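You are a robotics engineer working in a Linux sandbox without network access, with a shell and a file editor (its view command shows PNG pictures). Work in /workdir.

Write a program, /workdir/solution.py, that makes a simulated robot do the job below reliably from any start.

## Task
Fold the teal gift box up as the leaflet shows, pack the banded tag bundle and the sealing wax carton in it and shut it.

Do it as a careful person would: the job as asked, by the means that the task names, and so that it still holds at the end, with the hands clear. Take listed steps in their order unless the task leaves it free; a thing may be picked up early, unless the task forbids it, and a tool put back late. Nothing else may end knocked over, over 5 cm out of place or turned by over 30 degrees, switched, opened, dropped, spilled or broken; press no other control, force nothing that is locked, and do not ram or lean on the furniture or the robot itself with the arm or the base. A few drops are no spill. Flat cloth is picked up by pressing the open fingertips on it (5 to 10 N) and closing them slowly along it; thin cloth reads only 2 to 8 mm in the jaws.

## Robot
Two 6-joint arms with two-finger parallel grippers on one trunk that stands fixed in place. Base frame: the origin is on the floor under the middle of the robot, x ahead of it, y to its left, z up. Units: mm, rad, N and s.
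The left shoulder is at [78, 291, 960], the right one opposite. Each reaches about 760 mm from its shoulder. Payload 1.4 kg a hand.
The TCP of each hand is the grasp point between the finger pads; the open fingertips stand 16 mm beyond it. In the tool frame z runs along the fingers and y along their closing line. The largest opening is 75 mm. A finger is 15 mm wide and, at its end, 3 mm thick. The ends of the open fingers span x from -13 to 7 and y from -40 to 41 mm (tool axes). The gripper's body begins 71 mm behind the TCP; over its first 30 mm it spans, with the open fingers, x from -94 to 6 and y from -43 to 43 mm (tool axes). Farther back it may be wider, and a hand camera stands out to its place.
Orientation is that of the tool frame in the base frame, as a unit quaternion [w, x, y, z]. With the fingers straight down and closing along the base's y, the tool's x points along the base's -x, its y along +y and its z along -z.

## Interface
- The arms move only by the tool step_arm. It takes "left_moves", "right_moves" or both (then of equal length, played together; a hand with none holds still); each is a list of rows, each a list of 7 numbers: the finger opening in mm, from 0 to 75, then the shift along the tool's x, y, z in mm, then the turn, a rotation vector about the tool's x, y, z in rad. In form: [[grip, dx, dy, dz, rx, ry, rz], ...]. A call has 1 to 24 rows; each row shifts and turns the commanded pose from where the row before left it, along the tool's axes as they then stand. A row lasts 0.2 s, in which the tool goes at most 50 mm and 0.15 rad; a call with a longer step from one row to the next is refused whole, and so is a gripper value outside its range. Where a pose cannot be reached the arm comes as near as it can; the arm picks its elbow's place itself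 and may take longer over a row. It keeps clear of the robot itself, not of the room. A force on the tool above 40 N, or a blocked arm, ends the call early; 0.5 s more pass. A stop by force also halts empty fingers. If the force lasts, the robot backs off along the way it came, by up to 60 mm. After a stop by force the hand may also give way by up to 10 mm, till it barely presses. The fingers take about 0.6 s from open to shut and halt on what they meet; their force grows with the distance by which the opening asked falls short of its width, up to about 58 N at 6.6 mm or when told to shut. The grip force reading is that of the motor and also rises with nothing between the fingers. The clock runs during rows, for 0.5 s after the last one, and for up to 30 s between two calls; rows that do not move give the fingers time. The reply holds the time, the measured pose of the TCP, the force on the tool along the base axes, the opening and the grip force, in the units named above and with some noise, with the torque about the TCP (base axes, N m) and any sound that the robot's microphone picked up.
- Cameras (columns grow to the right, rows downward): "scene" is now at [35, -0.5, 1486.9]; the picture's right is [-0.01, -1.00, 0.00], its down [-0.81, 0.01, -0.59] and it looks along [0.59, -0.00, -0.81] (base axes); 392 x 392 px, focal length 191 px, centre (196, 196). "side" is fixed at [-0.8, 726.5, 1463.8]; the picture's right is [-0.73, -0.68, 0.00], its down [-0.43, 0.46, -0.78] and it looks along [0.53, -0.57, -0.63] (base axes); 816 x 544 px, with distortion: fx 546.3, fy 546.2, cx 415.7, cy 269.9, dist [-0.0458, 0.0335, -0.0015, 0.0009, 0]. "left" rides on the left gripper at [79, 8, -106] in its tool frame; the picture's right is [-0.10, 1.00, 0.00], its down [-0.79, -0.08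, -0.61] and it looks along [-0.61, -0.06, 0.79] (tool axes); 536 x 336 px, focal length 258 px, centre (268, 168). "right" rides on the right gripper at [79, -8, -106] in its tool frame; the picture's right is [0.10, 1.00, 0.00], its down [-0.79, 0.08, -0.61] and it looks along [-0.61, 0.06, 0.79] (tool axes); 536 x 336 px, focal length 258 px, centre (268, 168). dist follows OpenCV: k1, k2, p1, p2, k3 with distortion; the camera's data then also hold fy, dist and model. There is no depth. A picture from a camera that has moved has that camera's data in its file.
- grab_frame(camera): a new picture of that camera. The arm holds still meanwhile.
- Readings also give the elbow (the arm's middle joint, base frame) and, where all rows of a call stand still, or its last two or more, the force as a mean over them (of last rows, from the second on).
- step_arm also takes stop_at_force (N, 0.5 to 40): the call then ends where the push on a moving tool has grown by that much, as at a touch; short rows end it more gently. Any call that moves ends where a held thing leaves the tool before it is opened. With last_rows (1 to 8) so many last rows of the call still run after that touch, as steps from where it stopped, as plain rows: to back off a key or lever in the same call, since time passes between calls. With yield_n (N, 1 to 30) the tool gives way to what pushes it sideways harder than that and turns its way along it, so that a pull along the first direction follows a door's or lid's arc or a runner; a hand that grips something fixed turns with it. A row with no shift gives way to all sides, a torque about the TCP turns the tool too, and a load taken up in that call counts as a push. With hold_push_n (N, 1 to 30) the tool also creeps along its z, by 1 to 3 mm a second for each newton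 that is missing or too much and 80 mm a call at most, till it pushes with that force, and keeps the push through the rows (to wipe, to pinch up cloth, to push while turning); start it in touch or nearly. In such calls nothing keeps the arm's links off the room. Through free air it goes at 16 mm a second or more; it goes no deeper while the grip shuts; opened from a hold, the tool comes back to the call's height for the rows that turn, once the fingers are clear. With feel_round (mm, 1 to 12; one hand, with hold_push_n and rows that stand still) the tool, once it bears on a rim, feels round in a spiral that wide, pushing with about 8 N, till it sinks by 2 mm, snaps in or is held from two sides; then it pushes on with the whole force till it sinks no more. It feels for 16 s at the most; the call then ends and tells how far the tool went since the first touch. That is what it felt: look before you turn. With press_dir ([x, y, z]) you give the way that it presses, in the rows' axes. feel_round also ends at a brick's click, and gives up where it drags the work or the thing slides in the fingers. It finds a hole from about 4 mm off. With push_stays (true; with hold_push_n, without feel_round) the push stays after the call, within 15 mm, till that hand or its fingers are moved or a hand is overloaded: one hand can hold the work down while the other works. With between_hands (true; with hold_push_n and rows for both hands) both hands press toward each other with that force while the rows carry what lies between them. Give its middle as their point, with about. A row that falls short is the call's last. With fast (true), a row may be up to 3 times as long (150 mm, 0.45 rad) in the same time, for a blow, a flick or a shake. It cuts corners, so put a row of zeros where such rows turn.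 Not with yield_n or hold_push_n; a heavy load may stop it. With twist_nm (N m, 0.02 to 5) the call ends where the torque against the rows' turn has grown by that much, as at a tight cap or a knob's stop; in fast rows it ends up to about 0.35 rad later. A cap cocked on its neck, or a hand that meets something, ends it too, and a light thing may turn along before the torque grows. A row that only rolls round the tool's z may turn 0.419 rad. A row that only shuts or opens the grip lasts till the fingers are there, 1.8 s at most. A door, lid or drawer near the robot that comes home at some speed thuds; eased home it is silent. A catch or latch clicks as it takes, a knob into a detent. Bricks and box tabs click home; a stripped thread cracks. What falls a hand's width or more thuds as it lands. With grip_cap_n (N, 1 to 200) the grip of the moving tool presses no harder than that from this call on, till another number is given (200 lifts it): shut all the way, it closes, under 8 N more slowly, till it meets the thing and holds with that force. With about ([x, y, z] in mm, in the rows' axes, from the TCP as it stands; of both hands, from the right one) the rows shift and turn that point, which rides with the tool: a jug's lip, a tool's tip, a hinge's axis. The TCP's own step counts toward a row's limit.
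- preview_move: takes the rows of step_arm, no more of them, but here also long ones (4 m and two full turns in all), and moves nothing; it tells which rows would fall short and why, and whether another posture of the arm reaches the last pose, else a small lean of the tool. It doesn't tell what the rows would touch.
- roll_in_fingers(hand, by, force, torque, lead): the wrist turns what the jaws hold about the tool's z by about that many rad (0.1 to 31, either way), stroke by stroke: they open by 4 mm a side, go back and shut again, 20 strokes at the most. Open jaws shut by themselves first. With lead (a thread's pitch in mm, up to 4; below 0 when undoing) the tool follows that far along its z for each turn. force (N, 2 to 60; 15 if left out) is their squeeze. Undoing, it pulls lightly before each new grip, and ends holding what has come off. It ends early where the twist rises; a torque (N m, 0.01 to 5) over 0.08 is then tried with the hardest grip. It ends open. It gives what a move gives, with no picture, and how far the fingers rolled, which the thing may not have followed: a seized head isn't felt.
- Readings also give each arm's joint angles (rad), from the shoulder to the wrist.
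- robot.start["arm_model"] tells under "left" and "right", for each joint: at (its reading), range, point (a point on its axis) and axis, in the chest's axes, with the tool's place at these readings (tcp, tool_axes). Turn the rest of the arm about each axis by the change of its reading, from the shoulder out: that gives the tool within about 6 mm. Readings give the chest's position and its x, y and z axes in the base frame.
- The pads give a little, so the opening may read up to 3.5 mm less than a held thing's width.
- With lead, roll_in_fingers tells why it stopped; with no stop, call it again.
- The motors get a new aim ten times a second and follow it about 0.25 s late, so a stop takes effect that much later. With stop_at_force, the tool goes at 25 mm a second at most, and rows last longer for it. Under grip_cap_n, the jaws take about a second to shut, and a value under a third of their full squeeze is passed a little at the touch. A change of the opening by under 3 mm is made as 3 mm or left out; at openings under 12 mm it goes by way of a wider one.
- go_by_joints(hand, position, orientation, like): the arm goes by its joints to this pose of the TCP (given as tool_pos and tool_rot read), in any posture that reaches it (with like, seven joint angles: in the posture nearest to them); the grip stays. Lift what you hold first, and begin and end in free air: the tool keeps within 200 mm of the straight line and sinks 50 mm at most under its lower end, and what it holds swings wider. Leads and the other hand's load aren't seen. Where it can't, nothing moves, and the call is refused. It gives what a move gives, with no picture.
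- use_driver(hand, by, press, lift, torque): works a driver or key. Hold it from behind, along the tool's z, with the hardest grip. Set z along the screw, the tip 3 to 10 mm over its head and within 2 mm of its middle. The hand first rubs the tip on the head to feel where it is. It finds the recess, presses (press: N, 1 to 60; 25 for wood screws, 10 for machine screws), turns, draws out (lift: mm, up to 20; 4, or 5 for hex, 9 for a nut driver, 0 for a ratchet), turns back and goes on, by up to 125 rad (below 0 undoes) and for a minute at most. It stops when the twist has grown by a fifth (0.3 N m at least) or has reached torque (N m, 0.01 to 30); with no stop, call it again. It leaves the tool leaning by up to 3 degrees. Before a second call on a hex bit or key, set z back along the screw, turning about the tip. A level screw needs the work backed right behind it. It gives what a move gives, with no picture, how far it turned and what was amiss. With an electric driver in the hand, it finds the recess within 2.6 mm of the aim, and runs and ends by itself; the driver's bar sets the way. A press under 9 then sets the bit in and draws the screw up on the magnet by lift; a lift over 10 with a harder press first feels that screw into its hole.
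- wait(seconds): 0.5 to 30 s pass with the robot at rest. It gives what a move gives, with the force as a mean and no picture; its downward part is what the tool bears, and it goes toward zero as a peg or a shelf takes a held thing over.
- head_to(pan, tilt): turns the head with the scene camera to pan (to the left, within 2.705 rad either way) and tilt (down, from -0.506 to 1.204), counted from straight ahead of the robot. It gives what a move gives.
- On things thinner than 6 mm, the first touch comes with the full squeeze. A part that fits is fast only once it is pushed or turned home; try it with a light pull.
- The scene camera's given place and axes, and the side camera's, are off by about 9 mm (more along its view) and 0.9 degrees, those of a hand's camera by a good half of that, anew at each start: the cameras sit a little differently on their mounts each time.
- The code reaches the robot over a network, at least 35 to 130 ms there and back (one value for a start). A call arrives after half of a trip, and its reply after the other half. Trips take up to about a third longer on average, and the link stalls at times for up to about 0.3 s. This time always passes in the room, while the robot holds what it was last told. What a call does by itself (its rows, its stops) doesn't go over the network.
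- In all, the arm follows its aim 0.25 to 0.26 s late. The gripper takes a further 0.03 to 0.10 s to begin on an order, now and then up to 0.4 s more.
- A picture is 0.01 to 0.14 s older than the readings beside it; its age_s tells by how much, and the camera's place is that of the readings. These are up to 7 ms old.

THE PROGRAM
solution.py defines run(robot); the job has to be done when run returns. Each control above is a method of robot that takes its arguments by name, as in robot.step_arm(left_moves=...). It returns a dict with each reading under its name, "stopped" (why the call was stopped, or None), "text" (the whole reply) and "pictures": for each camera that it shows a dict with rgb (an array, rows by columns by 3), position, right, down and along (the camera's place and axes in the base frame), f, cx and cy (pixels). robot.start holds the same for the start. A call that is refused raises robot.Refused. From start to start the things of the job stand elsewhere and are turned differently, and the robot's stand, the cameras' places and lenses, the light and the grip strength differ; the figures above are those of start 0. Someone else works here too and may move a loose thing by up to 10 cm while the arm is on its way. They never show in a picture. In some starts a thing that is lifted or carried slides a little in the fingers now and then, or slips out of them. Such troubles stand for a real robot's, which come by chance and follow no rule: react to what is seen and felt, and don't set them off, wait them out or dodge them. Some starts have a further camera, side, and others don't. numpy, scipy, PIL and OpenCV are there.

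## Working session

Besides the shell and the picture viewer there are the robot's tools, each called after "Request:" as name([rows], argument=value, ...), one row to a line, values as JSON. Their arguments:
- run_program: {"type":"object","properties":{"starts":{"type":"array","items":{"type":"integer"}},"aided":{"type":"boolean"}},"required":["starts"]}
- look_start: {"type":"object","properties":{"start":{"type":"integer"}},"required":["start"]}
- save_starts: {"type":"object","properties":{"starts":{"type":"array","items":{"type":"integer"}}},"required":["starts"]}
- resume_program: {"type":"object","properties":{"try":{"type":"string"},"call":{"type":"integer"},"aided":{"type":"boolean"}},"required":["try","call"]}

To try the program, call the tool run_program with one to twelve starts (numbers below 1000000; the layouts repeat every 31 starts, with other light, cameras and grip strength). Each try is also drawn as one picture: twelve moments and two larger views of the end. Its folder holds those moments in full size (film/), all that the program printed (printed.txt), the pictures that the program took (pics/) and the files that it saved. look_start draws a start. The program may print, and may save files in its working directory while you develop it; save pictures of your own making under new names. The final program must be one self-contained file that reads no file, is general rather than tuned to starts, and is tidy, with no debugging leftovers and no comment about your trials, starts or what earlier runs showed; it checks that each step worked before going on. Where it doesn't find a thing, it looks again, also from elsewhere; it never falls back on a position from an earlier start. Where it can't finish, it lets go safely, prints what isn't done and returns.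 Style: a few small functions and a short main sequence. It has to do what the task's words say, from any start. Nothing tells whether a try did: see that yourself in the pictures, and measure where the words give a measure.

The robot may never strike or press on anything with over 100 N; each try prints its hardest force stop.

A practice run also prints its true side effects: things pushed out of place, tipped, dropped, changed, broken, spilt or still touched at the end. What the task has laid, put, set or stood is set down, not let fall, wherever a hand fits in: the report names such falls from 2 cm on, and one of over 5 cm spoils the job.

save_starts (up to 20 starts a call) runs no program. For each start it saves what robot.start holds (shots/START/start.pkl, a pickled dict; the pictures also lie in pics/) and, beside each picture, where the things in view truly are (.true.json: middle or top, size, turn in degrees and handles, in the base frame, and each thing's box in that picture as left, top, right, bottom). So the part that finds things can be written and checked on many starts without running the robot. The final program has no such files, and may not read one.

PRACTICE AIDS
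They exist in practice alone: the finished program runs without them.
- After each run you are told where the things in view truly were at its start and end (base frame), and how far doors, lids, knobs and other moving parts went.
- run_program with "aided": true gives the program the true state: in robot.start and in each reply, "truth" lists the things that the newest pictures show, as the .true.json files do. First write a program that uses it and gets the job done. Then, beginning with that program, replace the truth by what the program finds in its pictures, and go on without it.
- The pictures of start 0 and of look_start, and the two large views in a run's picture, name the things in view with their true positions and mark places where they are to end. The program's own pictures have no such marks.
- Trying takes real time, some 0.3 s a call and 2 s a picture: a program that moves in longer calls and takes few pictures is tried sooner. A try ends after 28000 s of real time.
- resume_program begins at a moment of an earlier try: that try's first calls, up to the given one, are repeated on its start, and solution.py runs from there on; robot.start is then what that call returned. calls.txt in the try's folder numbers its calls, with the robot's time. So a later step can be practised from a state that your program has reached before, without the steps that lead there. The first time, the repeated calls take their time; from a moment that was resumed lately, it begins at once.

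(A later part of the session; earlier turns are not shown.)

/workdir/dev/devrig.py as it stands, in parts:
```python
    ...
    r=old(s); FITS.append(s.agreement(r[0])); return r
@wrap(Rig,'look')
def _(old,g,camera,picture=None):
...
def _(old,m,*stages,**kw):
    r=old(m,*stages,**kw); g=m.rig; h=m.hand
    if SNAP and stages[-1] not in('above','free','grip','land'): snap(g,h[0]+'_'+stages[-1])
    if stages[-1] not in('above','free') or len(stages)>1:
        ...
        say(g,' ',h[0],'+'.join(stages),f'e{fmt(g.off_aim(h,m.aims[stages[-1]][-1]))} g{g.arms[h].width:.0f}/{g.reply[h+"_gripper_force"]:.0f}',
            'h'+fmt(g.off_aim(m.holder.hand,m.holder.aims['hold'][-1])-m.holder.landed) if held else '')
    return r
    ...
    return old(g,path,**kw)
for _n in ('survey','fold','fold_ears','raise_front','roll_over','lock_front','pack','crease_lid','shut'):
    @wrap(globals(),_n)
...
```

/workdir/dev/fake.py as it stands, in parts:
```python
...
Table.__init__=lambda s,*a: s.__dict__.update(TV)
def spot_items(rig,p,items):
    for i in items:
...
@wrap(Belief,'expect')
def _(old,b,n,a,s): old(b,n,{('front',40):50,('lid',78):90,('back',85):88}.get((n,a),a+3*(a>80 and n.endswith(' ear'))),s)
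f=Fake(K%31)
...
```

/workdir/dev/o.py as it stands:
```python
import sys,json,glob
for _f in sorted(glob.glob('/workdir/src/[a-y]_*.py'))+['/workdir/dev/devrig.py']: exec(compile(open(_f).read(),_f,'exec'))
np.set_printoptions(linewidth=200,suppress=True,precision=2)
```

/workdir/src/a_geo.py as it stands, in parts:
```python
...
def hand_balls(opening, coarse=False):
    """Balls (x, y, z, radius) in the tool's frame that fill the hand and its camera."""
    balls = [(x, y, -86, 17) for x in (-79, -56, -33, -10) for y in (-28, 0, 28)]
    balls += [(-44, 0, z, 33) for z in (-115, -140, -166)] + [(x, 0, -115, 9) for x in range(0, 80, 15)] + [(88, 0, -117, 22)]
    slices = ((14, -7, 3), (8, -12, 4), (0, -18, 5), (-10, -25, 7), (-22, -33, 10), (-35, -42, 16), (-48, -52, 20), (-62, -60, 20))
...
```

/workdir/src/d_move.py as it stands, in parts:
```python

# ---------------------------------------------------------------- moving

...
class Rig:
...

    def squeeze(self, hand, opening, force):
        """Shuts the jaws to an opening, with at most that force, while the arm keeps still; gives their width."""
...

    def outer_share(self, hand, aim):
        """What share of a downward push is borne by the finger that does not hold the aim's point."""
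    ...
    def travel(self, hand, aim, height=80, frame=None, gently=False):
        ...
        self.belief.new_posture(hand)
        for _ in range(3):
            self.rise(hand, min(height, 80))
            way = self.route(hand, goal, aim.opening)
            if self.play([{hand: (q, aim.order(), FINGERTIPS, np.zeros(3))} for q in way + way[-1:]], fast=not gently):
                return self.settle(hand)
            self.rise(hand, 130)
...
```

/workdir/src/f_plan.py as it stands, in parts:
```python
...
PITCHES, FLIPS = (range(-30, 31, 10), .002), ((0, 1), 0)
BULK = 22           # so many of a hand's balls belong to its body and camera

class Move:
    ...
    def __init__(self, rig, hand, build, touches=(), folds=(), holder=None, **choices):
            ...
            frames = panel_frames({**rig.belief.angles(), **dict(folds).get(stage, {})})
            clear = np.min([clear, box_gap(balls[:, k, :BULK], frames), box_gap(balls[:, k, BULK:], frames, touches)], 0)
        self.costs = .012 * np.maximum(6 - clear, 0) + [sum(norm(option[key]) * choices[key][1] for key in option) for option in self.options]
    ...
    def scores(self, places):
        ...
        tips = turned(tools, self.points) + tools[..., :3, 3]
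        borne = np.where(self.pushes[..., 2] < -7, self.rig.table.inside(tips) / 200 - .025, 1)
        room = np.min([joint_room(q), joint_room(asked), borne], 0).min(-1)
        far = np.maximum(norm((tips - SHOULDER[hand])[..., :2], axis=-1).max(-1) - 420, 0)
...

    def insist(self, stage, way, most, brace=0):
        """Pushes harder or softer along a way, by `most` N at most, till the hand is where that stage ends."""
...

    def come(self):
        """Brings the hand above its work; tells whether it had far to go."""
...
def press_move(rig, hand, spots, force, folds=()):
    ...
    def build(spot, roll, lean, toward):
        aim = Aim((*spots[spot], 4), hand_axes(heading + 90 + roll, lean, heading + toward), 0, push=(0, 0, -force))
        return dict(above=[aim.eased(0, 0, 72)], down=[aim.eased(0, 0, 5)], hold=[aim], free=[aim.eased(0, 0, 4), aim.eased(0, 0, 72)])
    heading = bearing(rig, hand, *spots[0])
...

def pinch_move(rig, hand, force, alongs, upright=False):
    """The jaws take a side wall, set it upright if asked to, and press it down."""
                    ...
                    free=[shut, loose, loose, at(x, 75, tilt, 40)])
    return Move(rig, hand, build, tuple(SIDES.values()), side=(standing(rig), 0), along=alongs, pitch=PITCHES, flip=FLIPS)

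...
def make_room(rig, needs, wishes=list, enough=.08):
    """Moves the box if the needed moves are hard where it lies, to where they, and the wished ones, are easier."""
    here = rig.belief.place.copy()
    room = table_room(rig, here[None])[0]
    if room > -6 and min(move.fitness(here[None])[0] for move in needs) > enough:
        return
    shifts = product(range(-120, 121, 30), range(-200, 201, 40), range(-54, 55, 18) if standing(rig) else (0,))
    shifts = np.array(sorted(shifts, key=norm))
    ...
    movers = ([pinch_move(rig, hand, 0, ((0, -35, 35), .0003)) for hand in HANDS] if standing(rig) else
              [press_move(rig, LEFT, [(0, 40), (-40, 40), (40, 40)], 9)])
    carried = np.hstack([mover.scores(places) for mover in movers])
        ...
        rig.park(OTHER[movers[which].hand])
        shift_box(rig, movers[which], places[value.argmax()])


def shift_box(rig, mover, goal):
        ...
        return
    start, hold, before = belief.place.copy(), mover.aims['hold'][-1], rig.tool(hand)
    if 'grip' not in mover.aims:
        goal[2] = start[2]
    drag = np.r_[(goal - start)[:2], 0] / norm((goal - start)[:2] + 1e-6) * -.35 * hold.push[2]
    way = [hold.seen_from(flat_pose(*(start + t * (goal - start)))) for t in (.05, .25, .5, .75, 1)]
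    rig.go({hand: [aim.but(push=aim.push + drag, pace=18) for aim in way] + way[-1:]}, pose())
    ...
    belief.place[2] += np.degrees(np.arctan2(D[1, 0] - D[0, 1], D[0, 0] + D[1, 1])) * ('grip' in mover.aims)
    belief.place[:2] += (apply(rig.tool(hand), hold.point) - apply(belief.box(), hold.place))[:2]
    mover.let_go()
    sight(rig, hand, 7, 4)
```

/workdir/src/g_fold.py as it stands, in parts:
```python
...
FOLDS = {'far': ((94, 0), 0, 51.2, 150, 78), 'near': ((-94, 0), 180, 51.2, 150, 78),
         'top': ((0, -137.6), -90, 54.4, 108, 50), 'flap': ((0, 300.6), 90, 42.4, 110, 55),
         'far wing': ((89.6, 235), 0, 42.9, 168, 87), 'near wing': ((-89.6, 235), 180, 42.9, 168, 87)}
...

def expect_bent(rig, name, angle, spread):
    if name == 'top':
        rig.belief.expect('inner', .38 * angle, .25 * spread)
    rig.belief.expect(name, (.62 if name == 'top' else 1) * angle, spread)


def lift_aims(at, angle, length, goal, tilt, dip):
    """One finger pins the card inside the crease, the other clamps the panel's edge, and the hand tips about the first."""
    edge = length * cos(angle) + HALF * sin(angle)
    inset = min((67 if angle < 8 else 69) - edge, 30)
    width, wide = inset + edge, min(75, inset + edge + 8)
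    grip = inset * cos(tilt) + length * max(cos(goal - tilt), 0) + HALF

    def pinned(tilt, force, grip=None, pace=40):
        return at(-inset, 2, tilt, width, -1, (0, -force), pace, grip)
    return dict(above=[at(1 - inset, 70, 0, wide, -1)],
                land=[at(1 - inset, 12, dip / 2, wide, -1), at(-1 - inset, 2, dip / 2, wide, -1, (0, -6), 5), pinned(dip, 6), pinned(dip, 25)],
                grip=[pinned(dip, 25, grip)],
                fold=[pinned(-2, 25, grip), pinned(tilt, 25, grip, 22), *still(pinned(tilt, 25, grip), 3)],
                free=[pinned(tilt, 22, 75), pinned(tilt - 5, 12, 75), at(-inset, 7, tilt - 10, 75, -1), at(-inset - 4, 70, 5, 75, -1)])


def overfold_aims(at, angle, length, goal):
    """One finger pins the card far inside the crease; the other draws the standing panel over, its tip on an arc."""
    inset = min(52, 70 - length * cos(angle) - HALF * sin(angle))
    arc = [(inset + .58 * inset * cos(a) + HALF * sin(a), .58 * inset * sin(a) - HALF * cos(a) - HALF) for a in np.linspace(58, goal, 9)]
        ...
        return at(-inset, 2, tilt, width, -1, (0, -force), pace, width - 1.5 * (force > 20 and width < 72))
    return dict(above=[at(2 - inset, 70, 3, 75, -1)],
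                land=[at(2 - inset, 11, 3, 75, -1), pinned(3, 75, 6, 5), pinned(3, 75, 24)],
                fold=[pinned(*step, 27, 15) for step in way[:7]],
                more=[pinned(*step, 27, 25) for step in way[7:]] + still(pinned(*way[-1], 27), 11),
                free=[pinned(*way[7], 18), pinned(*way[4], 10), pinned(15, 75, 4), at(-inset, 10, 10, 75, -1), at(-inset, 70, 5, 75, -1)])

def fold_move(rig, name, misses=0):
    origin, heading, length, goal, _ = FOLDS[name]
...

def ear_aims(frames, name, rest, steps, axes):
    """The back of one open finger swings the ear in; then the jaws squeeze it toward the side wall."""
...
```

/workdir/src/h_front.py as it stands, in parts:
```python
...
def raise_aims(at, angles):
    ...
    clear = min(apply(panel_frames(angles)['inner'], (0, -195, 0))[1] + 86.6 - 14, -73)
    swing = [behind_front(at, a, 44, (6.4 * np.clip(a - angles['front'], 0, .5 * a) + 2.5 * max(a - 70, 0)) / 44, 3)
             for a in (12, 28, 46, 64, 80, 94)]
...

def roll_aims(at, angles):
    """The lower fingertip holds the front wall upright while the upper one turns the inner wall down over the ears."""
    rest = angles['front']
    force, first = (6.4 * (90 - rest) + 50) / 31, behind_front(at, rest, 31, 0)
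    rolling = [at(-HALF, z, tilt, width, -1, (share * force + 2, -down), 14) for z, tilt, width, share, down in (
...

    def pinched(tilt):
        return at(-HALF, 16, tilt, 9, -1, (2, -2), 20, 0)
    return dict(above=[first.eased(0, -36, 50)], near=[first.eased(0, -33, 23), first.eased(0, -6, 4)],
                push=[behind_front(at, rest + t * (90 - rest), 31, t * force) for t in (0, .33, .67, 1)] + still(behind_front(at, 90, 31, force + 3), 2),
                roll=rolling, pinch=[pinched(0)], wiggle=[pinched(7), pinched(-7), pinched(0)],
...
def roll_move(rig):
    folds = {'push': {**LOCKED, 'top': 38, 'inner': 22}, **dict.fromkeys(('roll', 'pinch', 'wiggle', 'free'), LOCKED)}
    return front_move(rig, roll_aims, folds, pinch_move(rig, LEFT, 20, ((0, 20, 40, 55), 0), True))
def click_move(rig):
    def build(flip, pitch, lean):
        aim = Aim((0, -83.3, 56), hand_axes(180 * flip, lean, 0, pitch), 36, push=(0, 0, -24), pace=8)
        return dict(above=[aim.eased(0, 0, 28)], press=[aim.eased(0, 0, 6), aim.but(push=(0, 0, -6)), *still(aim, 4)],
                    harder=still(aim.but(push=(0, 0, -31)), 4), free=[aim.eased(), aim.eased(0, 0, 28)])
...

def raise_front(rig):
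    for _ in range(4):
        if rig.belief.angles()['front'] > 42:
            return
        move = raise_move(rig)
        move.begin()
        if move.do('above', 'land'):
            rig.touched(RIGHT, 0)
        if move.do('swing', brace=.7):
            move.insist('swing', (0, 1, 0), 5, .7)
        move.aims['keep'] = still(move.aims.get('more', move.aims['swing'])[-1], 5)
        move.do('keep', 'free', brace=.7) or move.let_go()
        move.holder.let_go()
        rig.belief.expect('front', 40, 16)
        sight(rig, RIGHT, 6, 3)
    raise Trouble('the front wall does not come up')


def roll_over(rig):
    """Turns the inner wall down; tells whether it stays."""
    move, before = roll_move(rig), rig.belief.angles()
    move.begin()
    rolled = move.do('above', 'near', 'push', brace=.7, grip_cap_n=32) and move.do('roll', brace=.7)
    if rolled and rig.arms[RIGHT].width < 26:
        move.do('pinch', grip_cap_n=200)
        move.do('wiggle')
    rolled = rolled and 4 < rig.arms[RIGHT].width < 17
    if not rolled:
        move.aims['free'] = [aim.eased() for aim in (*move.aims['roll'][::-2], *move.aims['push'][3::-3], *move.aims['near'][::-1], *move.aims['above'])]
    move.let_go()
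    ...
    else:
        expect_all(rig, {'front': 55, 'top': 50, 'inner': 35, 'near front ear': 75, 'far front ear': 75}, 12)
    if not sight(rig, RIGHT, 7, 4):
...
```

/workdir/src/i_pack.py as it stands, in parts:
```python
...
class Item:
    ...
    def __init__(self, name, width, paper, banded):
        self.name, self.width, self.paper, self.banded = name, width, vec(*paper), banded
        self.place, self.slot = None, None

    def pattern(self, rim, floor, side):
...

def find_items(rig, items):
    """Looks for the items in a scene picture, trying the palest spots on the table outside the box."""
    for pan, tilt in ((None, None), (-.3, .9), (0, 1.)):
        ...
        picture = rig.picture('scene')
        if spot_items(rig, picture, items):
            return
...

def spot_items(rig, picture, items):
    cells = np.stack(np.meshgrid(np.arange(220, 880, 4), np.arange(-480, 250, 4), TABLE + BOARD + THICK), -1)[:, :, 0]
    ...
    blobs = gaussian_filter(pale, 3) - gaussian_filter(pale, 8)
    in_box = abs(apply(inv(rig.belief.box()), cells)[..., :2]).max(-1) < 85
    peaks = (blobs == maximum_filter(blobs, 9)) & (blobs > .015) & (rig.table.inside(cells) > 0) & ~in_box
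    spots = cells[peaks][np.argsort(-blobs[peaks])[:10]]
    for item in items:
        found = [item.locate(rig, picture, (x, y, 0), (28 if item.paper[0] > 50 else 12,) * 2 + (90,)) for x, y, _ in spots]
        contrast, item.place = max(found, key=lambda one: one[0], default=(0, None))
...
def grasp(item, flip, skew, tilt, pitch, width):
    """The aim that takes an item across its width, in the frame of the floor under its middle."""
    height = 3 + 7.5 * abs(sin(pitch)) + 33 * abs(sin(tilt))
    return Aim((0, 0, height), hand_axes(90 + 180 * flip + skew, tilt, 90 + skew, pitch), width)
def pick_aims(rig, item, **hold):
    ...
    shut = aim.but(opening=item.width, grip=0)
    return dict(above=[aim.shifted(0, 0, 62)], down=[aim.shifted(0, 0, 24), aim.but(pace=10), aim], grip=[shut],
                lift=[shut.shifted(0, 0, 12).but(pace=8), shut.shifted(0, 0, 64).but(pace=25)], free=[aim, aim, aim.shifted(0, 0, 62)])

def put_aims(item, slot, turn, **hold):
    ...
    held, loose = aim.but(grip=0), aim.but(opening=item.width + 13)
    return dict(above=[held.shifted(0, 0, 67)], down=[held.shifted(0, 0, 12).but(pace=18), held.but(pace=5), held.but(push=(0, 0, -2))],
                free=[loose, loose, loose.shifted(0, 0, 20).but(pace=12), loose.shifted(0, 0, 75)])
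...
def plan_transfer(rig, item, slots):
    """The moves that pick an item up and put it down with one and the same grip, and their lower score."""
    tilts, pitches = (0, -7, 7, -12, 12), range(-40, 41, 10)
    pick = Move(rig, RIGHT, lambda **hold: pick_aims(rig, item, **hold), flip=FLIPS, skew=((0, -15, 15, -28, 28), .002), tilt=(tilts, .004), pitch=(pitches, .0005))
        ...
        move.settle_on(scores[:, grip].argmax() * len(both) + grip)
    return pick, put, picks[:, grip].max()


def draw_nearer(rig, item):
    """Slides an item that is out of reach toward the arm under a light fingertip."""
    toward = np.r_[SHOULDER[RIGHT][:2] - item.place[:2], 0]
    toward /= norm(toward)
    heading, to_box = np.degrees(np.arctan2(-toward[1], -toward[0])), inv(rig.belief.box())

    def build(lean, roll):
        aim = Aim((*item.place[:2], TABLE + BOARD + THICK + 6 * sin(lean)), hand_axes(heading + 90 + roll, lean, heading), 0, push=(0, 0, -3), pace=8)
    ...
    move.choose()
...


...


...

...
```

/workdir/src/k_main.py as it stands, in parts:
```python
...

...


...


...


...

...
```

```bash
cd /workdir; python3 - <<'E'
def edit(p,*pairs):
    p='/workdir/src/'+p; s=open(p).read()
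    for a,b in pairs:
        if isinstance(a,tuple):
            i=s.index(a[0]); j=s.index(a[1],i) if a[1] else len(s); s=s[:i]+b+s[j:]
        else:
            assert s.count(a)==1,(a,s.count(a)); s=s.replace(a,b)
    open(p,'w').write(s)
import inspect
open('/workdir/dev/ed.py','w').write('''def edit(p,*pairs):
    p='/workdir/src/'+p; s=open(p).read()
    for a,b in pairs:
        if isinstance(a,tuple):
            i=s.index(a[0]); j=s.index(a[1],i) if a[1] else len(s); s=s[:i]+b+s[j:]
        else:
            assert s.count(a)==1,(a,s.count(a)); s=s.replace(a,b)
    open(p,'w').write(s)
''')
edit('a_geo.py',("for y in (-28, 0, 28)]\n","for y in (-28, 0, 28)] + [(x, y, -79, 8) for x in (-86, -2) for y in (-35, 35)]\n"))
edit('d_move.py',(('    def squeeze(','    def outer_share('),''))
edit('f_plan.py',("BULK = 22 ","BULK = 26 "),
 ("box_gap(balls[:, k, :BULK], frames), ","box_gap(balls[:, k, :BULK], frames) - 4, "),
 ("""        borne = np.where(self.pushes[..., 2] < -7, self.rig.table.inside(tips) / 200 - .025, 1)
""","""        inside = np.minimum(*map(self.rig.table.inside, (tips, tips - turned(tools, self.points * (0, 2, 0)))))
        borne = np.where(self.pushes[..., 2] < -7, inside / 200 + .01, 1)
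"""),
 (('    def insist(','    def come('),'''    def insist(self, stage, most, brace=0):
        """Runs a stage aim by aim, pushing harder or softer, by `most` N at most, as the hand lags or leads; gives the last change."""
        aims, more = self.aims[stage], 0
        for aim in aims + aims[-1:] * 3:
            way = aim.push / (norm(aim.push) + 1e-6)
            self.aims['last'] = still(aim.but(push=aim.push + more * way), 1 + (aim is aims[-1]))
            self.do('last', brace=brace)
            slid = self.rig.off_aim(self.holder.hand, self.holder.aims['hold'][-1]) - self.holder.landed
            lag = (slid - self.rig.off_aim(self.hand, aim)) @ way
            if aim is aims[-1] and (abs(lag) < 2.5 or abs(more) >= most):
                break
            more = np.clip(more + np.clip(.16 * lag, -2.5, 2.5), -most, most)
        return more * way

'''),
 ("""        return dict(above=[aim.eased(0, 0, 72)], down=[aim.eased(0, 0, 5)], hold=[aim], free=[aim.eased(0, 0, 4), aim.eased(0, 0, 72)])""",
  """        return dict(above=[aim.eased(0, 0, 72)], down=landing(aim)[:3], hold=landing(aim)[3:], free=[aim.eased(0, 0, 1), aim.eased(0, 0, 72)])"""),
 ("def pinch_move(rig, hand, force, alongs, upright=False):","def pinch_move(rig, hand, force, alongs, upright=False, sides=None):"),
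 ("side=(standing(rig), 0)","side=(sides or standing(rig), 0)"),
 ("[press_move(rig, LEFT, [(0, 40), (-40, 40), (40, 40)], 9)])","[press_move(rig, LEFT, [(0, 40), (-40, 40), (40, 40)], 7.5)])"),
 ("""        shift_box(rig, movers[which], places[value.argmax()])
""","""        for _ in range(3):
            shift_box(rig, movers[which], places[value.argmax()])
            if norm((rig.belief.place - places[value.argmax()])[:2]) < 22:
                break
"""),
 (("    if 'grip' not in mover.aims:\n        goal[2]","    way = [hold"),"""    toward = np.r_[(goal - start)[:2], 0] / norm((goal - start)[:2] + 1e-6)
    if 'grip' not in mover.aims:
        goal = np.r_[(start + 1.15 * (goal - start))[:2], start[2]]
    drag = -.6 * hold.push[2] * toward
"""),
 ("""    belief.place[:2] += (apply(rig.tool(hand), hold.point) - apply(belief.box(), hold.place))[:2]
    mover.let_go()
    sight(rig, hand, 7, 4)""","""    belief.place[:2] += (apply(rig.tool(hand), hold.point) - apply(belief.box(), held))[:2]
    mover.let_go()
    if 'grip' in mover.aims:
        belief.expect(SIDES[mover.option['side']], 80, 3)
    sight(rig, hand, 8, 4)"""),
 ("    start, hold, before = belief.place.copy(), mover.aims['hold'][-1], rig.tool(hand)\n",
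  "    start, hold, before = belief.place.copy(), mover.aims['hold'][-1], rig.tool(hand)\n    held = hold.place + rig.off_aim(hand, hold)\n"),
)
edit('g_fold.py',
 ("'top': ((0, -137.6), -90, 54.4, 108, 50)","'top': ((0, -137.6), -90, 54.4, 135, 62)"),
 (('def expect_bent(','def overfold_aims('),'''def expect_bent(rig, name, angle, spread):
    if name == 'top':
        rig.belief.expect('top', .15 * angle, 7)
        name, angle = 'inner', .85 * angle
    rig.belief.expect(name, angle, spread)


def lift_aims(at, angle, length, goal, tilt, dip):
    """One finger pins the card inside the crease, the other clamps the panel's edge, and the hand tips about the first."""
    edge = length * cos(angle) + HALF * sin(angle)
    inset = min((67 if angle < 12 else 69) - edge, 30)
    wide, grip = min(75, inset + edge + 9), inset * cos(tilt) + length * max(cos(goal - tilt), 0) + HALF

    def pinned(tilt, force, grip=grip, pace=40, width=inset + edge):
        return at(-inset, 2, tilt, width, -1, (0, -force), pace, grip)
    down = pinned(dip, 25, None, width=wide)
    return dict(above=[at(-inset, 70, 0, wide, -1)], land=landing(down), level=still(down, 2),
                grip=still(pinned(dip + 1.2 * (angle > 12), 25), 6),
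                fold=[pinned(dip + 3, 25), pinned(tilt, 25, pace=22), *still(pinned(tilt, 25), 3)],
                free=[pinned(tilt, 22, 75), pinned(tilt - 5, 12, 75), at(-inset, 7, tilt - 10, 75, -1), at(-inset - 4, 70, 5, 75, -1)])


'''),
 ("inset = min(52, 70 - length * cos(angle) - HALF * sin(angle))","inset = min(52, 68 - length * cos(angle) - HALF * sin(angle))"),
 ("""    return dict(above=[at(2 - inset, 70, 3, 75, -1)],
                land=[at(2 - inset, 11, 3, 75, -1), pinned(3, 75, 6, 5), pinned(3, 75, 24)],
""","""    return dict(above=[at(-inset, 70, 3, 75, -1)], land=landing(pinned(3, 75, 22)),
"""),
 ("still(pinned(*way[-1], 27), 11)","still(pinned(*way[-1], 27), 13)"),
 (('def fold_move(','# ------'),'''def fold_move(rig, name):
    origin, heading, length, goal, _ = FOLDS[name]
    lifting = bent(rig, name) < 38

    def build(along, pitch, flip, less, dip=-3.3):
        at, angle = across(origin, heading, along, pitch, flip), bent(rig, name)
        return lift_aims(at, angle, length, goal, 44 - less, dip) if lifting else overfold_aims(at, angle, length, goal)
    slide = 35 if name in ('far', 'near', 'flap') else 15
    touches = [other for other in PANELS if name in lineage(other)] + [PANELS[name][0]]
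    return Move(rig, LEFT, build, touches, along=((0, -slide, slide), .0004),
                pitch=PITCHES, flip=FLIPS, less=((0, 8, 15) if lifting else (0,), .002))


def level(move):
    """Tips the hand till the outer finger only just rests on the table."""
    dip = -3.3
    for _ in range(5):
        share = move.rig.outer_share(move.hand, move.aims['level'][0])
        if .08 < share < .38:
            return
        dip += 1.6 * (share - .2) if share > .2 else -1.1
        move.aims = move.build(**move.option, dip=dip)
        move.do('level')


def fold(rig, name, wishes=list):
    """Folds a panel again and again till it stays far enough up."""
    goal, enough = FOLDS[name][3:]
    misses = 0
    for cycle in range(12):
        before = bent(rig, name)
        if before > enough - 1.5 * misses * (before > enough - 8):
            return
        move = fold_move(rig, name)
        make_room(rig, [move], wishes, .02 if cycle else .05)
        move.begin()
        done = move.do('above', 'land', grip_cap_n=200)
        if done and 'grip' in move.aims:
            if before < 28:
                level(move)
            move.do('grip', grip_cap_n=13 if before < 28 else 26)
            done = move.do('fold', 'free', grip_cap_n=15 if before < 28 else 26)
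            expect_bent(rig, name, 1.2 * before + 20, 15)
        elif done:
            done = move.do('fold', 'more', 'free', grip_cap_n=45)
            expect_bent(rig, name, max(before, SET * goal), 12)
        if not done:
            rig.go({move.hand: [aim.eased() for aim in move.aims['free'][-2:]]}, grip_cap_n=200)
        sight(rig, move.hand, 7, 2.5)
        misses += bent(rig, name) < before + 4
    if bent(rig, name) < enough - 8:
        raise Trouble(f'the {name} crease does not stay folded')


'''),
 (('def ear_aims(',None),'''EARS = {'front': (RIGHT, -1, 138, 66), 'back': (LEFT, 1, 160, 84)}      # the hand, the sign of v, the angle to fold to, the angle that has to stay


def ear_aims(frames, name, rest, steps, axes):
    """The edge of one open finger swings the ear in; then the jaws squeeze it toward the side wall."""
    side, t = PANELS[name][0], EARS[name.split()[1]][1]
    s, push, squeeze = 1 if side == 'far' else -1, [], []
    outer = np.sign(axes[0, 1]) * s
    point, balls = (0, -outer * 31, TIP), hand_balls(62)[BULK:]
    finger = (balls[balls[:, 1] * outer < 0, :3] - point) @ axes.T
    finger = finger[finger[:, 2] < 22]
    for angle in steps:
        along, inward = t * frames[angle][name][:3, 1], frames[angle][name][:3, 2]
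        lead = finger[(finger @ (inward - .3 * along)).argmax()]
        aim, back = touching(frames[angle], name, (118 * s, t * (83.3 + 45 - lead @ along)), axes, 62, point)
        if not push:
            push.append(aim.shifted(*12 * back))
        if angle <= max(110, rest):
            push.append(aim.but(push=-back * 1.3 * np.clip(1.5 * (angle - rest), 0, .65 * angle + 8) / 45, pace=15))
            continue
        for _ in range(2):
            other = aim.balls()[BULK:][outer * hand_balls(round(aim.opening))[BULK:, 1] > 0]
            width = np.clip(aim.opening - panel_gap(other, frames[angle], side), 4, 62)
            aim = aim.but(opening=width, point=(0, -outer * width / 2, TIP), pace=15)
        squeeze.append(aim)
    return dict(above=[push[0].shifted(0, 0, 52)], down=push[:1], push=push[1:], squeeze=squeeze + still(squeeze[-1], 10),
                free=[aim.eased() for aim in (*squeeze[::-1], *push[:0:-1][:2])] + [push[-2].eased(0, 0, 55)])


def ear_move(rig, name):
    (hand, t, last, _), s = EARS[name.split()[1]], 1 if 'far' in name else -1

    @lru_cache(None)
    def swung(angles):
        rest = dict(angles)[name]
        steps = [rest] + [a for a in (25, 50, 70, 90, 110, 122, 135, 148) if rest + 5 < a < last - 4] + [last]
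        return {a: panel_frames({**dict(angles), name: a}) for a in steps}, rest, steps

    def build(flip, yaw, lean, pitch):
        frames, rest, steps = swung(tuple(rig.belief.angles().items()))
        return ear_aims(frames, name, rest, steps, hand_axes(180 * flip + yaw, lean, yaw, pitch))
    holder = press_move(rig, OTHER[hand], [(0, -45 * t), (-40 * s, -45 * t), (-40 * s, 0)], 13)
    return Move(rig, hand, build, (name, PANELS[name][0]), holder=holder, flip=FLIPS, yaw=((0, -22, 22), .001),
                lean=((0, -10, 12), .002), pitch=((0, -15, 15, -30, 30), .0015))


def fold_ears(rig, names, wishes=list):
    for name in names:
        (_, _, last, enough), side = EARS[name.split()[1]], PANELS[name][0]
        for attempt in range(4):
            if rig.belief.angles()[name] > enough - 2 * attempt:
                break
            move = ear_move(rig, name)
            make_room(rig, [move], wishes, .02)
            move.begin()
            move.do('above', 'down', 'push', 'squeeze', grip_cap_n=14)
            reached = norm(rig.off_aim(move.hand, move.aims['squeeze'][-1])) < 10
            move.let_go()
            rig.belief.expect(name, SET * last if reached else rig.belief.angles()[name], 14 if reached else 25)
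            rig.belief.expect(side, rig.belief.angles()[side], 3)
            move.holder.let_go()
            sight(rig, move.hand)
        if rig.belief.angles()[name] < enough - 10:
            raise Trouble(f'the {name} does not stay folded in')
'''))
edit('h_front.py',
 (("    swing = [behind_front(at, a, 44","def roll_aims("),'''    swing = [behind_front(at, a, 44, (6.4 * np.clip(a - angles['front'] + 6, 0, .6 * a + 6) + 2.5 * max(a - 70, 0)) / 44, 3)
             for a in (14, 30, 48, 66, 82, 96)]
    return dict(above=[at(clear, 62, 55, 75, -1)],
                land=[at(clear, 14, 55, 75, -1, pace=25), at(-74, 9, 55, 75, -1), *still(at(-74, -1, 55, 75, -1, pace=5), 2), at(-74, 1, 55, 75, -1, (0, -4))],
                wedge=[at(-58, 1.5, 55, 75, -1, (2, -2), 10), at(-47, 2, 55, 75, -1, (4, -.5), 5)], swing=swing,
                free=[behind_front(at, 70, 44, 2, pace=25), behind_front(at, 48, 44, 0, pace=25), at(-58, 50, 55, 75, -1), at(-62, 66, 55, 75, -1)])


'''),
 (("    force, first = (6.4","    def pinched("),'''    force, first = (6.4 * (90 - rest) + 70) / 35, behind_front(at, rest, 35, 0)
    rolling = [at(-HALF, z, tilt, width, -1, (share * force + 2, -down), 14) for z, tilt, width, share, down in (
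        (35, 60, 58, 1, 0), (33, 46, 51, .9, 3), (32, 34, 46, .7, 9), (27, 28, 42, .6, 11), (22, 22, 37, .55, 11), (18, 18, 24, .45, 8), (17, 8, 15, .3, 4))]

'''),
 ("push=[behind_front(at, rest + t * (90 - rest), 31, t * force) for t in (0, .33, .67, 1)] + still(behind_front(at, 90, 31, force + 3), 2),",
  "push=[behind_front(at, rest + t * (90 - rest), 35, t * force) for t in (0, .33, .67, 1)] + still(behind_front(at, 90, 35, force + 3), 2),"),
 ("'top': 38, 'inner': 22}","'top': 12, 'inner': 55}"),
 ("""        return dict(above=[aim.eased(0, 0, 28)], press=[aim.eased(0, 0, 6), aim.but(push=(0, 0, -6)), *still(aim, 4)],""",
  """        return dict(above=[aim.eased(0, 0, 28)], press=landing(aim) + still(aim, 4),"""),
 ("aim = Aim((0, -83.3, 56), hand_axes","aim = Aim((0, -83.3, 54 + 7.5 * abs(sin(pitch))), hand_axes"),
 (("def raise_front(","def roll_over("),'''def raise_front(rig):
    for _ in range(4):
        if rig.belief.angles()['front'] > 36:
            return
        move = raise_move(rig)
        move.begin()
        if move.do('above', 'land'):
            rig.touched(RIGHT, 0)
        move.do('wedge', brace=.7)
        move.insist('swing', 6, .7)
        move.aims['last'] *= 3
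        move.do('last', 'free', brace=.7) or move.let_go()
        move.holder.let_go()
        expect_all(rig, {'near': 75, 'far': 75, 'near front ear': 74, 'far front ear': 74}, 5)
        rig.belief.expect('front', 42, 16)
        sight(rig, RIGHT, 6, 3)
    raise Trouble('the front wall does not come up')


def straighten(rig, side):
    """Nudges a side wall upright, as the rising front wall tips it outward."""
    move = max((pinch_move(rig, hand, 3, ((20, 0, 40), 0), True, [side]) for hand in HANDS), key=lambda one: one.fitness(rig.belief.place[None])[0])
    move.begin()
    if move.take_hold():
        move.let_go()
        rig.belief.expect(SIDES[side], 80, 3)


'''),
 ("""    move, before = roll_move(rig), rig.belief.angles()
    move.begin()
""","""    move, before = roll_move(rig), rig.belief.angles()
    move.choose()
    straighten(rig, -move.holder.option['side'])
    move.begin(choose=False)
"""),
 ("{'front': 55, 'top': 50, 'inner': 35, 'near front ear': 75, 'far front ear': 75}","{'front': 52, 'top': 25, 'inner': 55, 'near front ear': 75, 'far front ear': 75}"),
)
edit('j_shut.py',
 ("""    tuck.do('above', 'push', brace=.5)
    more = tuck.insist('push', (0, 1, 0), 3, .5)
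""","""    tuck.do('above', 'push', brace=.5)
    more = tuck.insist('bent', 3, .5)
"""),
 ("""        return dict(above=[first.eased(*45 * back)], push=[first.eased(*10 * back), first] + [at(high - i, flap)[0] for i, flap in enumerate((85, 97, 106), 1)],
""","""        bend = [at(high - i, flap)[0] for i, flap in enumerate((85, 97, 106), 1)]
        return dict(above=[first.eased(*45 * back)], push=[first.eased(*10 * back), first, *bend[:-1]], bent=bend[-1:],
"""),
 ("('push', 60), ('down', 80)","('push', 60), ('bent', 60), ('down', 80)"),
 ("home=[home.eased(0, 0, 30), *still(home, 6)]","home=[home.eased(0, 0, 30), *landing(home), *still(home, 4)]"),
)
edit('i_pack.py',
 ("height = 3 + 7.5 * abs(sin(pitch)) + 33 * abs(sin(tilt))","height = 7.5 * abs(sin(pitch)) + width / 2 * abs(sin(tilt))"),
 ("down=[aim.shifted(0, 0, 24), aim.but(pace=10), aim], grip=[shut],","down=[aim.shifted(0, 0, 26), *still(aim.but(pace=10), 2)], grip=[shut],"),
 ("shut.shifted(0, 0, 64).but(pace=25)]","shut.shifted(0, 0, 76).but(pace=25)]"),
 ("dict(above=[aim.shifted(0, 0, 62)], down=[aim.shifted(0, 0, 26)","dict(above=[aim.shifted(0, 0, 66)], down=[aim.shifted(0, 0, 26)"),
 ("above=[held.shifted(0, 0, 67)], down=[held.shifted(0, 0, 12).but(pace=18), held.but(pace=5), held.but(push=(0, 0, -2))]",
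  "above=[held.shifted(0, 0, 76)], down=[held.shifted(0, 0, 14).but(pace=18), *still(held.shifted(0, 0, -3).but(pace=5), 2)]"),
 ("tilts, pitches = (0, -7, 7, -12, 12), range(-40, 41, 10)","tilts, pitches = (0, -6, 6), range(-40, 41, 10)"),
 ("    return pick, put, picks[:, grip].max()\n","    return pick, put, picks[:, grip].max(), puts[:, grip].max()\n"),
 (("def draw_nearer(","def holds("),'''def draw_nearer(rig, item):
    """Hooks a fingertip behind an item that is out of reach and draws it toward the arm, its nearer end first."""
    frame, to_box = flat_pose(*item.place, TABLE + BOARD), inv(rig.belief.box())
    out = np.r_[item.place[:2] - SHOULDER[RIGHT][:2], 0]
    out /= norm(out)
    along, across = out @ frame[:3, :2]
    off = -20 * np.sign(along) * abs(across)
    edge = apply(frame, (off, 0, 9)) + out * min((47 + abs(off)) / (abs(along) + 1e-6), item.width / 2 / (abs(across) + 1e-6))
    heading = np.degrees(np.arctan2(out[1], out[0]))

    def build(lean, roll):
        aim = Aim(edge + out * (8 + (7 + 7 * cos(roll)) * sin(lean) / cos(lean)), hand_axes(heading + 90 + roll, lean, heading), 0, pace=10)
        end = aim.shifted(*-75 * out)
        stages = dict(above=[aim.eased(*(0, 0, 60) - 40 * out)], down=[aim.eased(0, 0, 22), aim], draw=[end],
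                      free=[end.eased(0, 0, 25), end.eased(0, 0, 65)])
        return {stage: [one.seen_from(to_box) for one in aims] for stage, aims in stages.items()}
    move = Move(rig, RIGHT, build, lean=(range(20, 61, 5), .0005), roll=((-90, -60, 0, 60, 90), 0))
    move.choose()
    move.come()
    move.do('above', 'down', 'draw', 'free')


'''),
 ("rig.travel(RIGHT, put.aims['above'][0], 70, gently=True)","rig.travel(RIGHT, put.aims['above'][0], 78, gently=True)"),
 ("        self.place, self.slot = None, None\n","        self.place = None\n"),
 ("""    in_box = abs(apply(inv(rig.belief.box()), cells)[..., :2]).max(-1) < 85
    peaks = (blobs == maximum_filter(blobs, 9)) & (blobs > .015) & (rig.table.inside(cells) > 0) & ~in_box
""","""    peaks = (blobs == maximum_filter(blobs, 9)) & (blobs > .015) & (rig.table.inside(cells) > 0)
    for spot in packed:
        peaks &= norm((cells - apply(rig.belief.box(), spot))[..., :2], axis=-1) > 40
"""),
 ("def spot_items(rig, picture, items):","def spot_items(rig, picture, items, packed):"),
 ("def find_items(rig, items):","def find_items(rig, items, packed):"),
 ("trying the palest spots on the table outside the box.","trying the palest spots but those in the box where something is packed."),
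 ("if spot_items(rig, picture, items):","if spot_items(rig, picture, items, packed):"),
 (("def pack(",None),'''def pack(rig, wishes):
    items, packed = [Item('sealing wax carton', 42, (88, 35), False), Item('banded tag bundle', 48, (36, 48), True)], []
    make_room(rig, [put_move(rig, items[0], (slot,), pitches=(-20, 0, 20)) for slot in (0, 1)], wishes, .03)
    for _ in range(10):
        find_items(rig, items, packed)
        item = min(items, key=lambda one: norm(one.place[:2] - SHOULDER[RIGHT][:2]))
        spot = apply(inv(rig.belief.box()), (*item.place[:2], TABLE))
        if abs(spot).max() > 68:
            slots = [max(range(len(SLOTS)), key=lambda slot: norm(SLOTS[slot][:2] - packed[0][:2]))] if packed else range(len(SLOTS))
            pick, put, picking, putting = plan_transfer(rig, item, slots)
            if picking < -.04:
                draw_nearer(rig, item)
                continue
            if putting < 0 and make_room(rig, [put_move(rig, item, slots, (put.option['tilt'],), (put.option['pitch'],))], wishes):
                continue
            if not (pick_up(rig, item, pick) and put_down(rig, item, put)):
                continue
            spot = vec(*SLOTS[put.option['slot']][:2], 0)
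        items.remove(item)
        packed.append(spot)
        if not items:
            return
    raise Trouble(' and '.join(f'the {item.name}' for item in items) + ' could not be put in')
'''))
edit('f_plan.py',('''to where they, and the wished ones, are easier."""''','''to where they, and the wished ones, are easier. Tells whether it did."""'''),
 ("for move in needs) > enough:\n        return\n","for move in needs) > enough:\n        return False\n"),
 ("""< 22:
                break
""","""< 22:
                break
    return value.argmax() > 0
"""))
edit('k_main.py',
 (("def fold_sides(","def pack_box("),'''def fold_sides(rig):
    fold(rig, 'top', lambda: [fold_move(rig, name) for name in SIDES.values()])
    first, second = sorted(SIDES.values(), key=lambda name: -fold_move(rig, name).fitness(rig.belief.place[None])[0])
    fold(rig, first)
    fold(rig, second, lambda: [raise_move(rig)])
    fold(rig, first)


def fold_front(rig):
    ears = [name for name in CREASES if name.endswith(' ear')]
    make_room(rig, [ear_move(rig, name) for name in ears], lambda: front_moves(rig), .03)
    fold_ears(rig, ears, lambda: front_moves(rig))
    make_room(rig, front_moves(rig), enough=.05)
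    raise_front(rig)
    lock_front(rig)


def fold_lid(rig):
    names = ['flap', 'far wing', 'near wing', 'far wing']
    for i, name in enumerate(names):
        fold(rig, name, lambda: [fold_move(rig, later) for later in names[i + 1:3]])


'''),
 ("""def shut_box(rig):
""","""def shut_box(rig):
    fold_lid(rig)
    fold_ears(rig, ['far back ear', 'near back ear'])
"""))
s=open('/workdir/dev/fake.py').read()
s=s.replace("def spot_items(rig,p,items):","Rig.outer_share=lambda *a: .2\ndef spot_items(rig,p,items,packed):").replace("('front',40):50","('front',42):50")
open('/workdir/dev/fake.py','w').write(s)
s=open('/workdir/dev/devrig.py').read()
s=s.replace("if SNAP and stages[-1] not in('above','free','grip','land'):","if SNAP and stages[-1] not in('above','free','grip','land','level','last','wedge') and m.build.__qualname__[:5] not in('press','pinch','fold_'):")
s=s.replace("""            'h'+fmt(""","""            f'o{g.outer_share(h,m.aims["level"][0]):.2f}' if stages[-1] in('land','level') and 'level' in m.aims else f'F{norm(m.aims["last"][-1].push):.1f}' if stages[-1]=='last' else '',
            'h'+fmt(""")
s=s.replace("@wrap(Rig,'look')","@wrap(Fit,'surprises')\ndef _(old,s,z):\n    r=old(s,z)\n    if r: log('   SURPRISE',{ABB[k]:v for k,v in r.items()})\n    return r\n@wrap(Rig,'look')")
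s=s.replace("'roll_over','lock_front'","'straighten','roll_over','lock_front'")
open('/workdir/dev/devrig.py','w').write(s)
E
echo "LIMIT=1000" > dev/p0.py; bash dev/b.sh dev/p0.py; for k in 12 2; do python3 dev/fake.py $k & done; wait; grep -v "look\|MARK\| e\[" /tmp/fake_start12/log.txt | cut -c1-110 | grep -v "fold_move\|view_move"
```

```text
built
real 68 sim 581
real 68 sim 560
== survey
== fold top
== fold far
== fold near
== fold far
  > pinch_move l si-1 al0 pi0 fl1 s0.14 c0.00 pair0.00
60 145s SHIFT [441 180 9] -> [411 140 -9] 
== fold_ears
  > ear_move r fl1 ya0 le0 pi-30 s0.06 c0.04 pair0.08
  > press_move l sp1 ro40 le5 to-35 s0.13 c0.00 pair0.00
  > ear_move l fl1 ya0 le12 pi0 s0.10 c0.02 pair0.10
  > press_move r sp1 ro40 le20 to-35 s0.11 c0.01 pair0.00
  > pinch_move l si-1 al0 pi0 fl1 s0.13 c0.00 pair0.00
86 200s SHIFT [411 140 -9] -> [411 140 27] 
  > ear_move r fl0 ya0 le0 pi0 s0.12 c0.00 pair0.12
  > press_move l sp1 ro-40 le5 to35 s0.13 c0.00 pair0.00
  > pinch_move l si-1 al0 pi0 fl1 s0.14 c0.00 pair0.00
104 237s SHIFT [411 140 27] -> [381 140 -27] 
  > ear_move l fl1 ya-22 le0 pi0 s0.11 c0.02 pair0.10
  > press_move r sp1 ro0 le20 to35 s0.10 c0.01 pair0.00
== raise_front
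  > front_move r al0 pi20 fl0 s0.09 c0.04 pair0.09
  > press_move l sp1 ro80 le20 to-35 s0.12 c0.01 pair0.00
== lock_front
== roll_over
  > front_move r al0 pi10 fl0 s0.11 c0.02 pair0.09
  > pinch_move l si-1 al55 pi20 fl1 s0.09 c0.04 pair0.00
== straighten
  > pinch_move l si1 al0 pi0 fl1 s0.13 c0.00 pair0.13
  > click_move l fl0 pi0 le0 s0.14 c0.00 pair0.14
== fold flap
== fold far wing
== fold near wing
== fold far wing
== pack
  > pinch_move l si-1 al0 pi0 fl1 s0.13 c0.00 pair0.00
205 456s SHIFT [381 140 -27] -> [381 60 -9] 
  > plan_transfer r fl0 sk0 ti0 pi0 s0.14 c0.00 pair0.00
  > put_move r sl3 tu0 ti0 pi0 s0.13 c0.00 pair0.00
  > plan_transfer r fl0 sk0 ti0 pi-20 s0.12 c0.01 pair0.00
  > put_move r sl2 tu0 ti0 pi-20 s0.11 c0.00 pair0.00
== fold flap
== fold far wing
== fold near wing
== fold far wing
== fold_ears
== shut
== crease_lid
  > crease_move l pi0 fl0 s0.14 c0.00 pair0.04
  > press_move r sp0 ro-80 le48 to0 s0.07 c0.03 pair0.00
  > sweep_move l pi-15 fl0 s0.11 c0.03 pair0.11
  > backstop r fl1 le52 to0 s0.13 c0.00 pair0.00
  > tuck_move r fl0 pi0 to0 s0.13 c0.00 pair0.13
```

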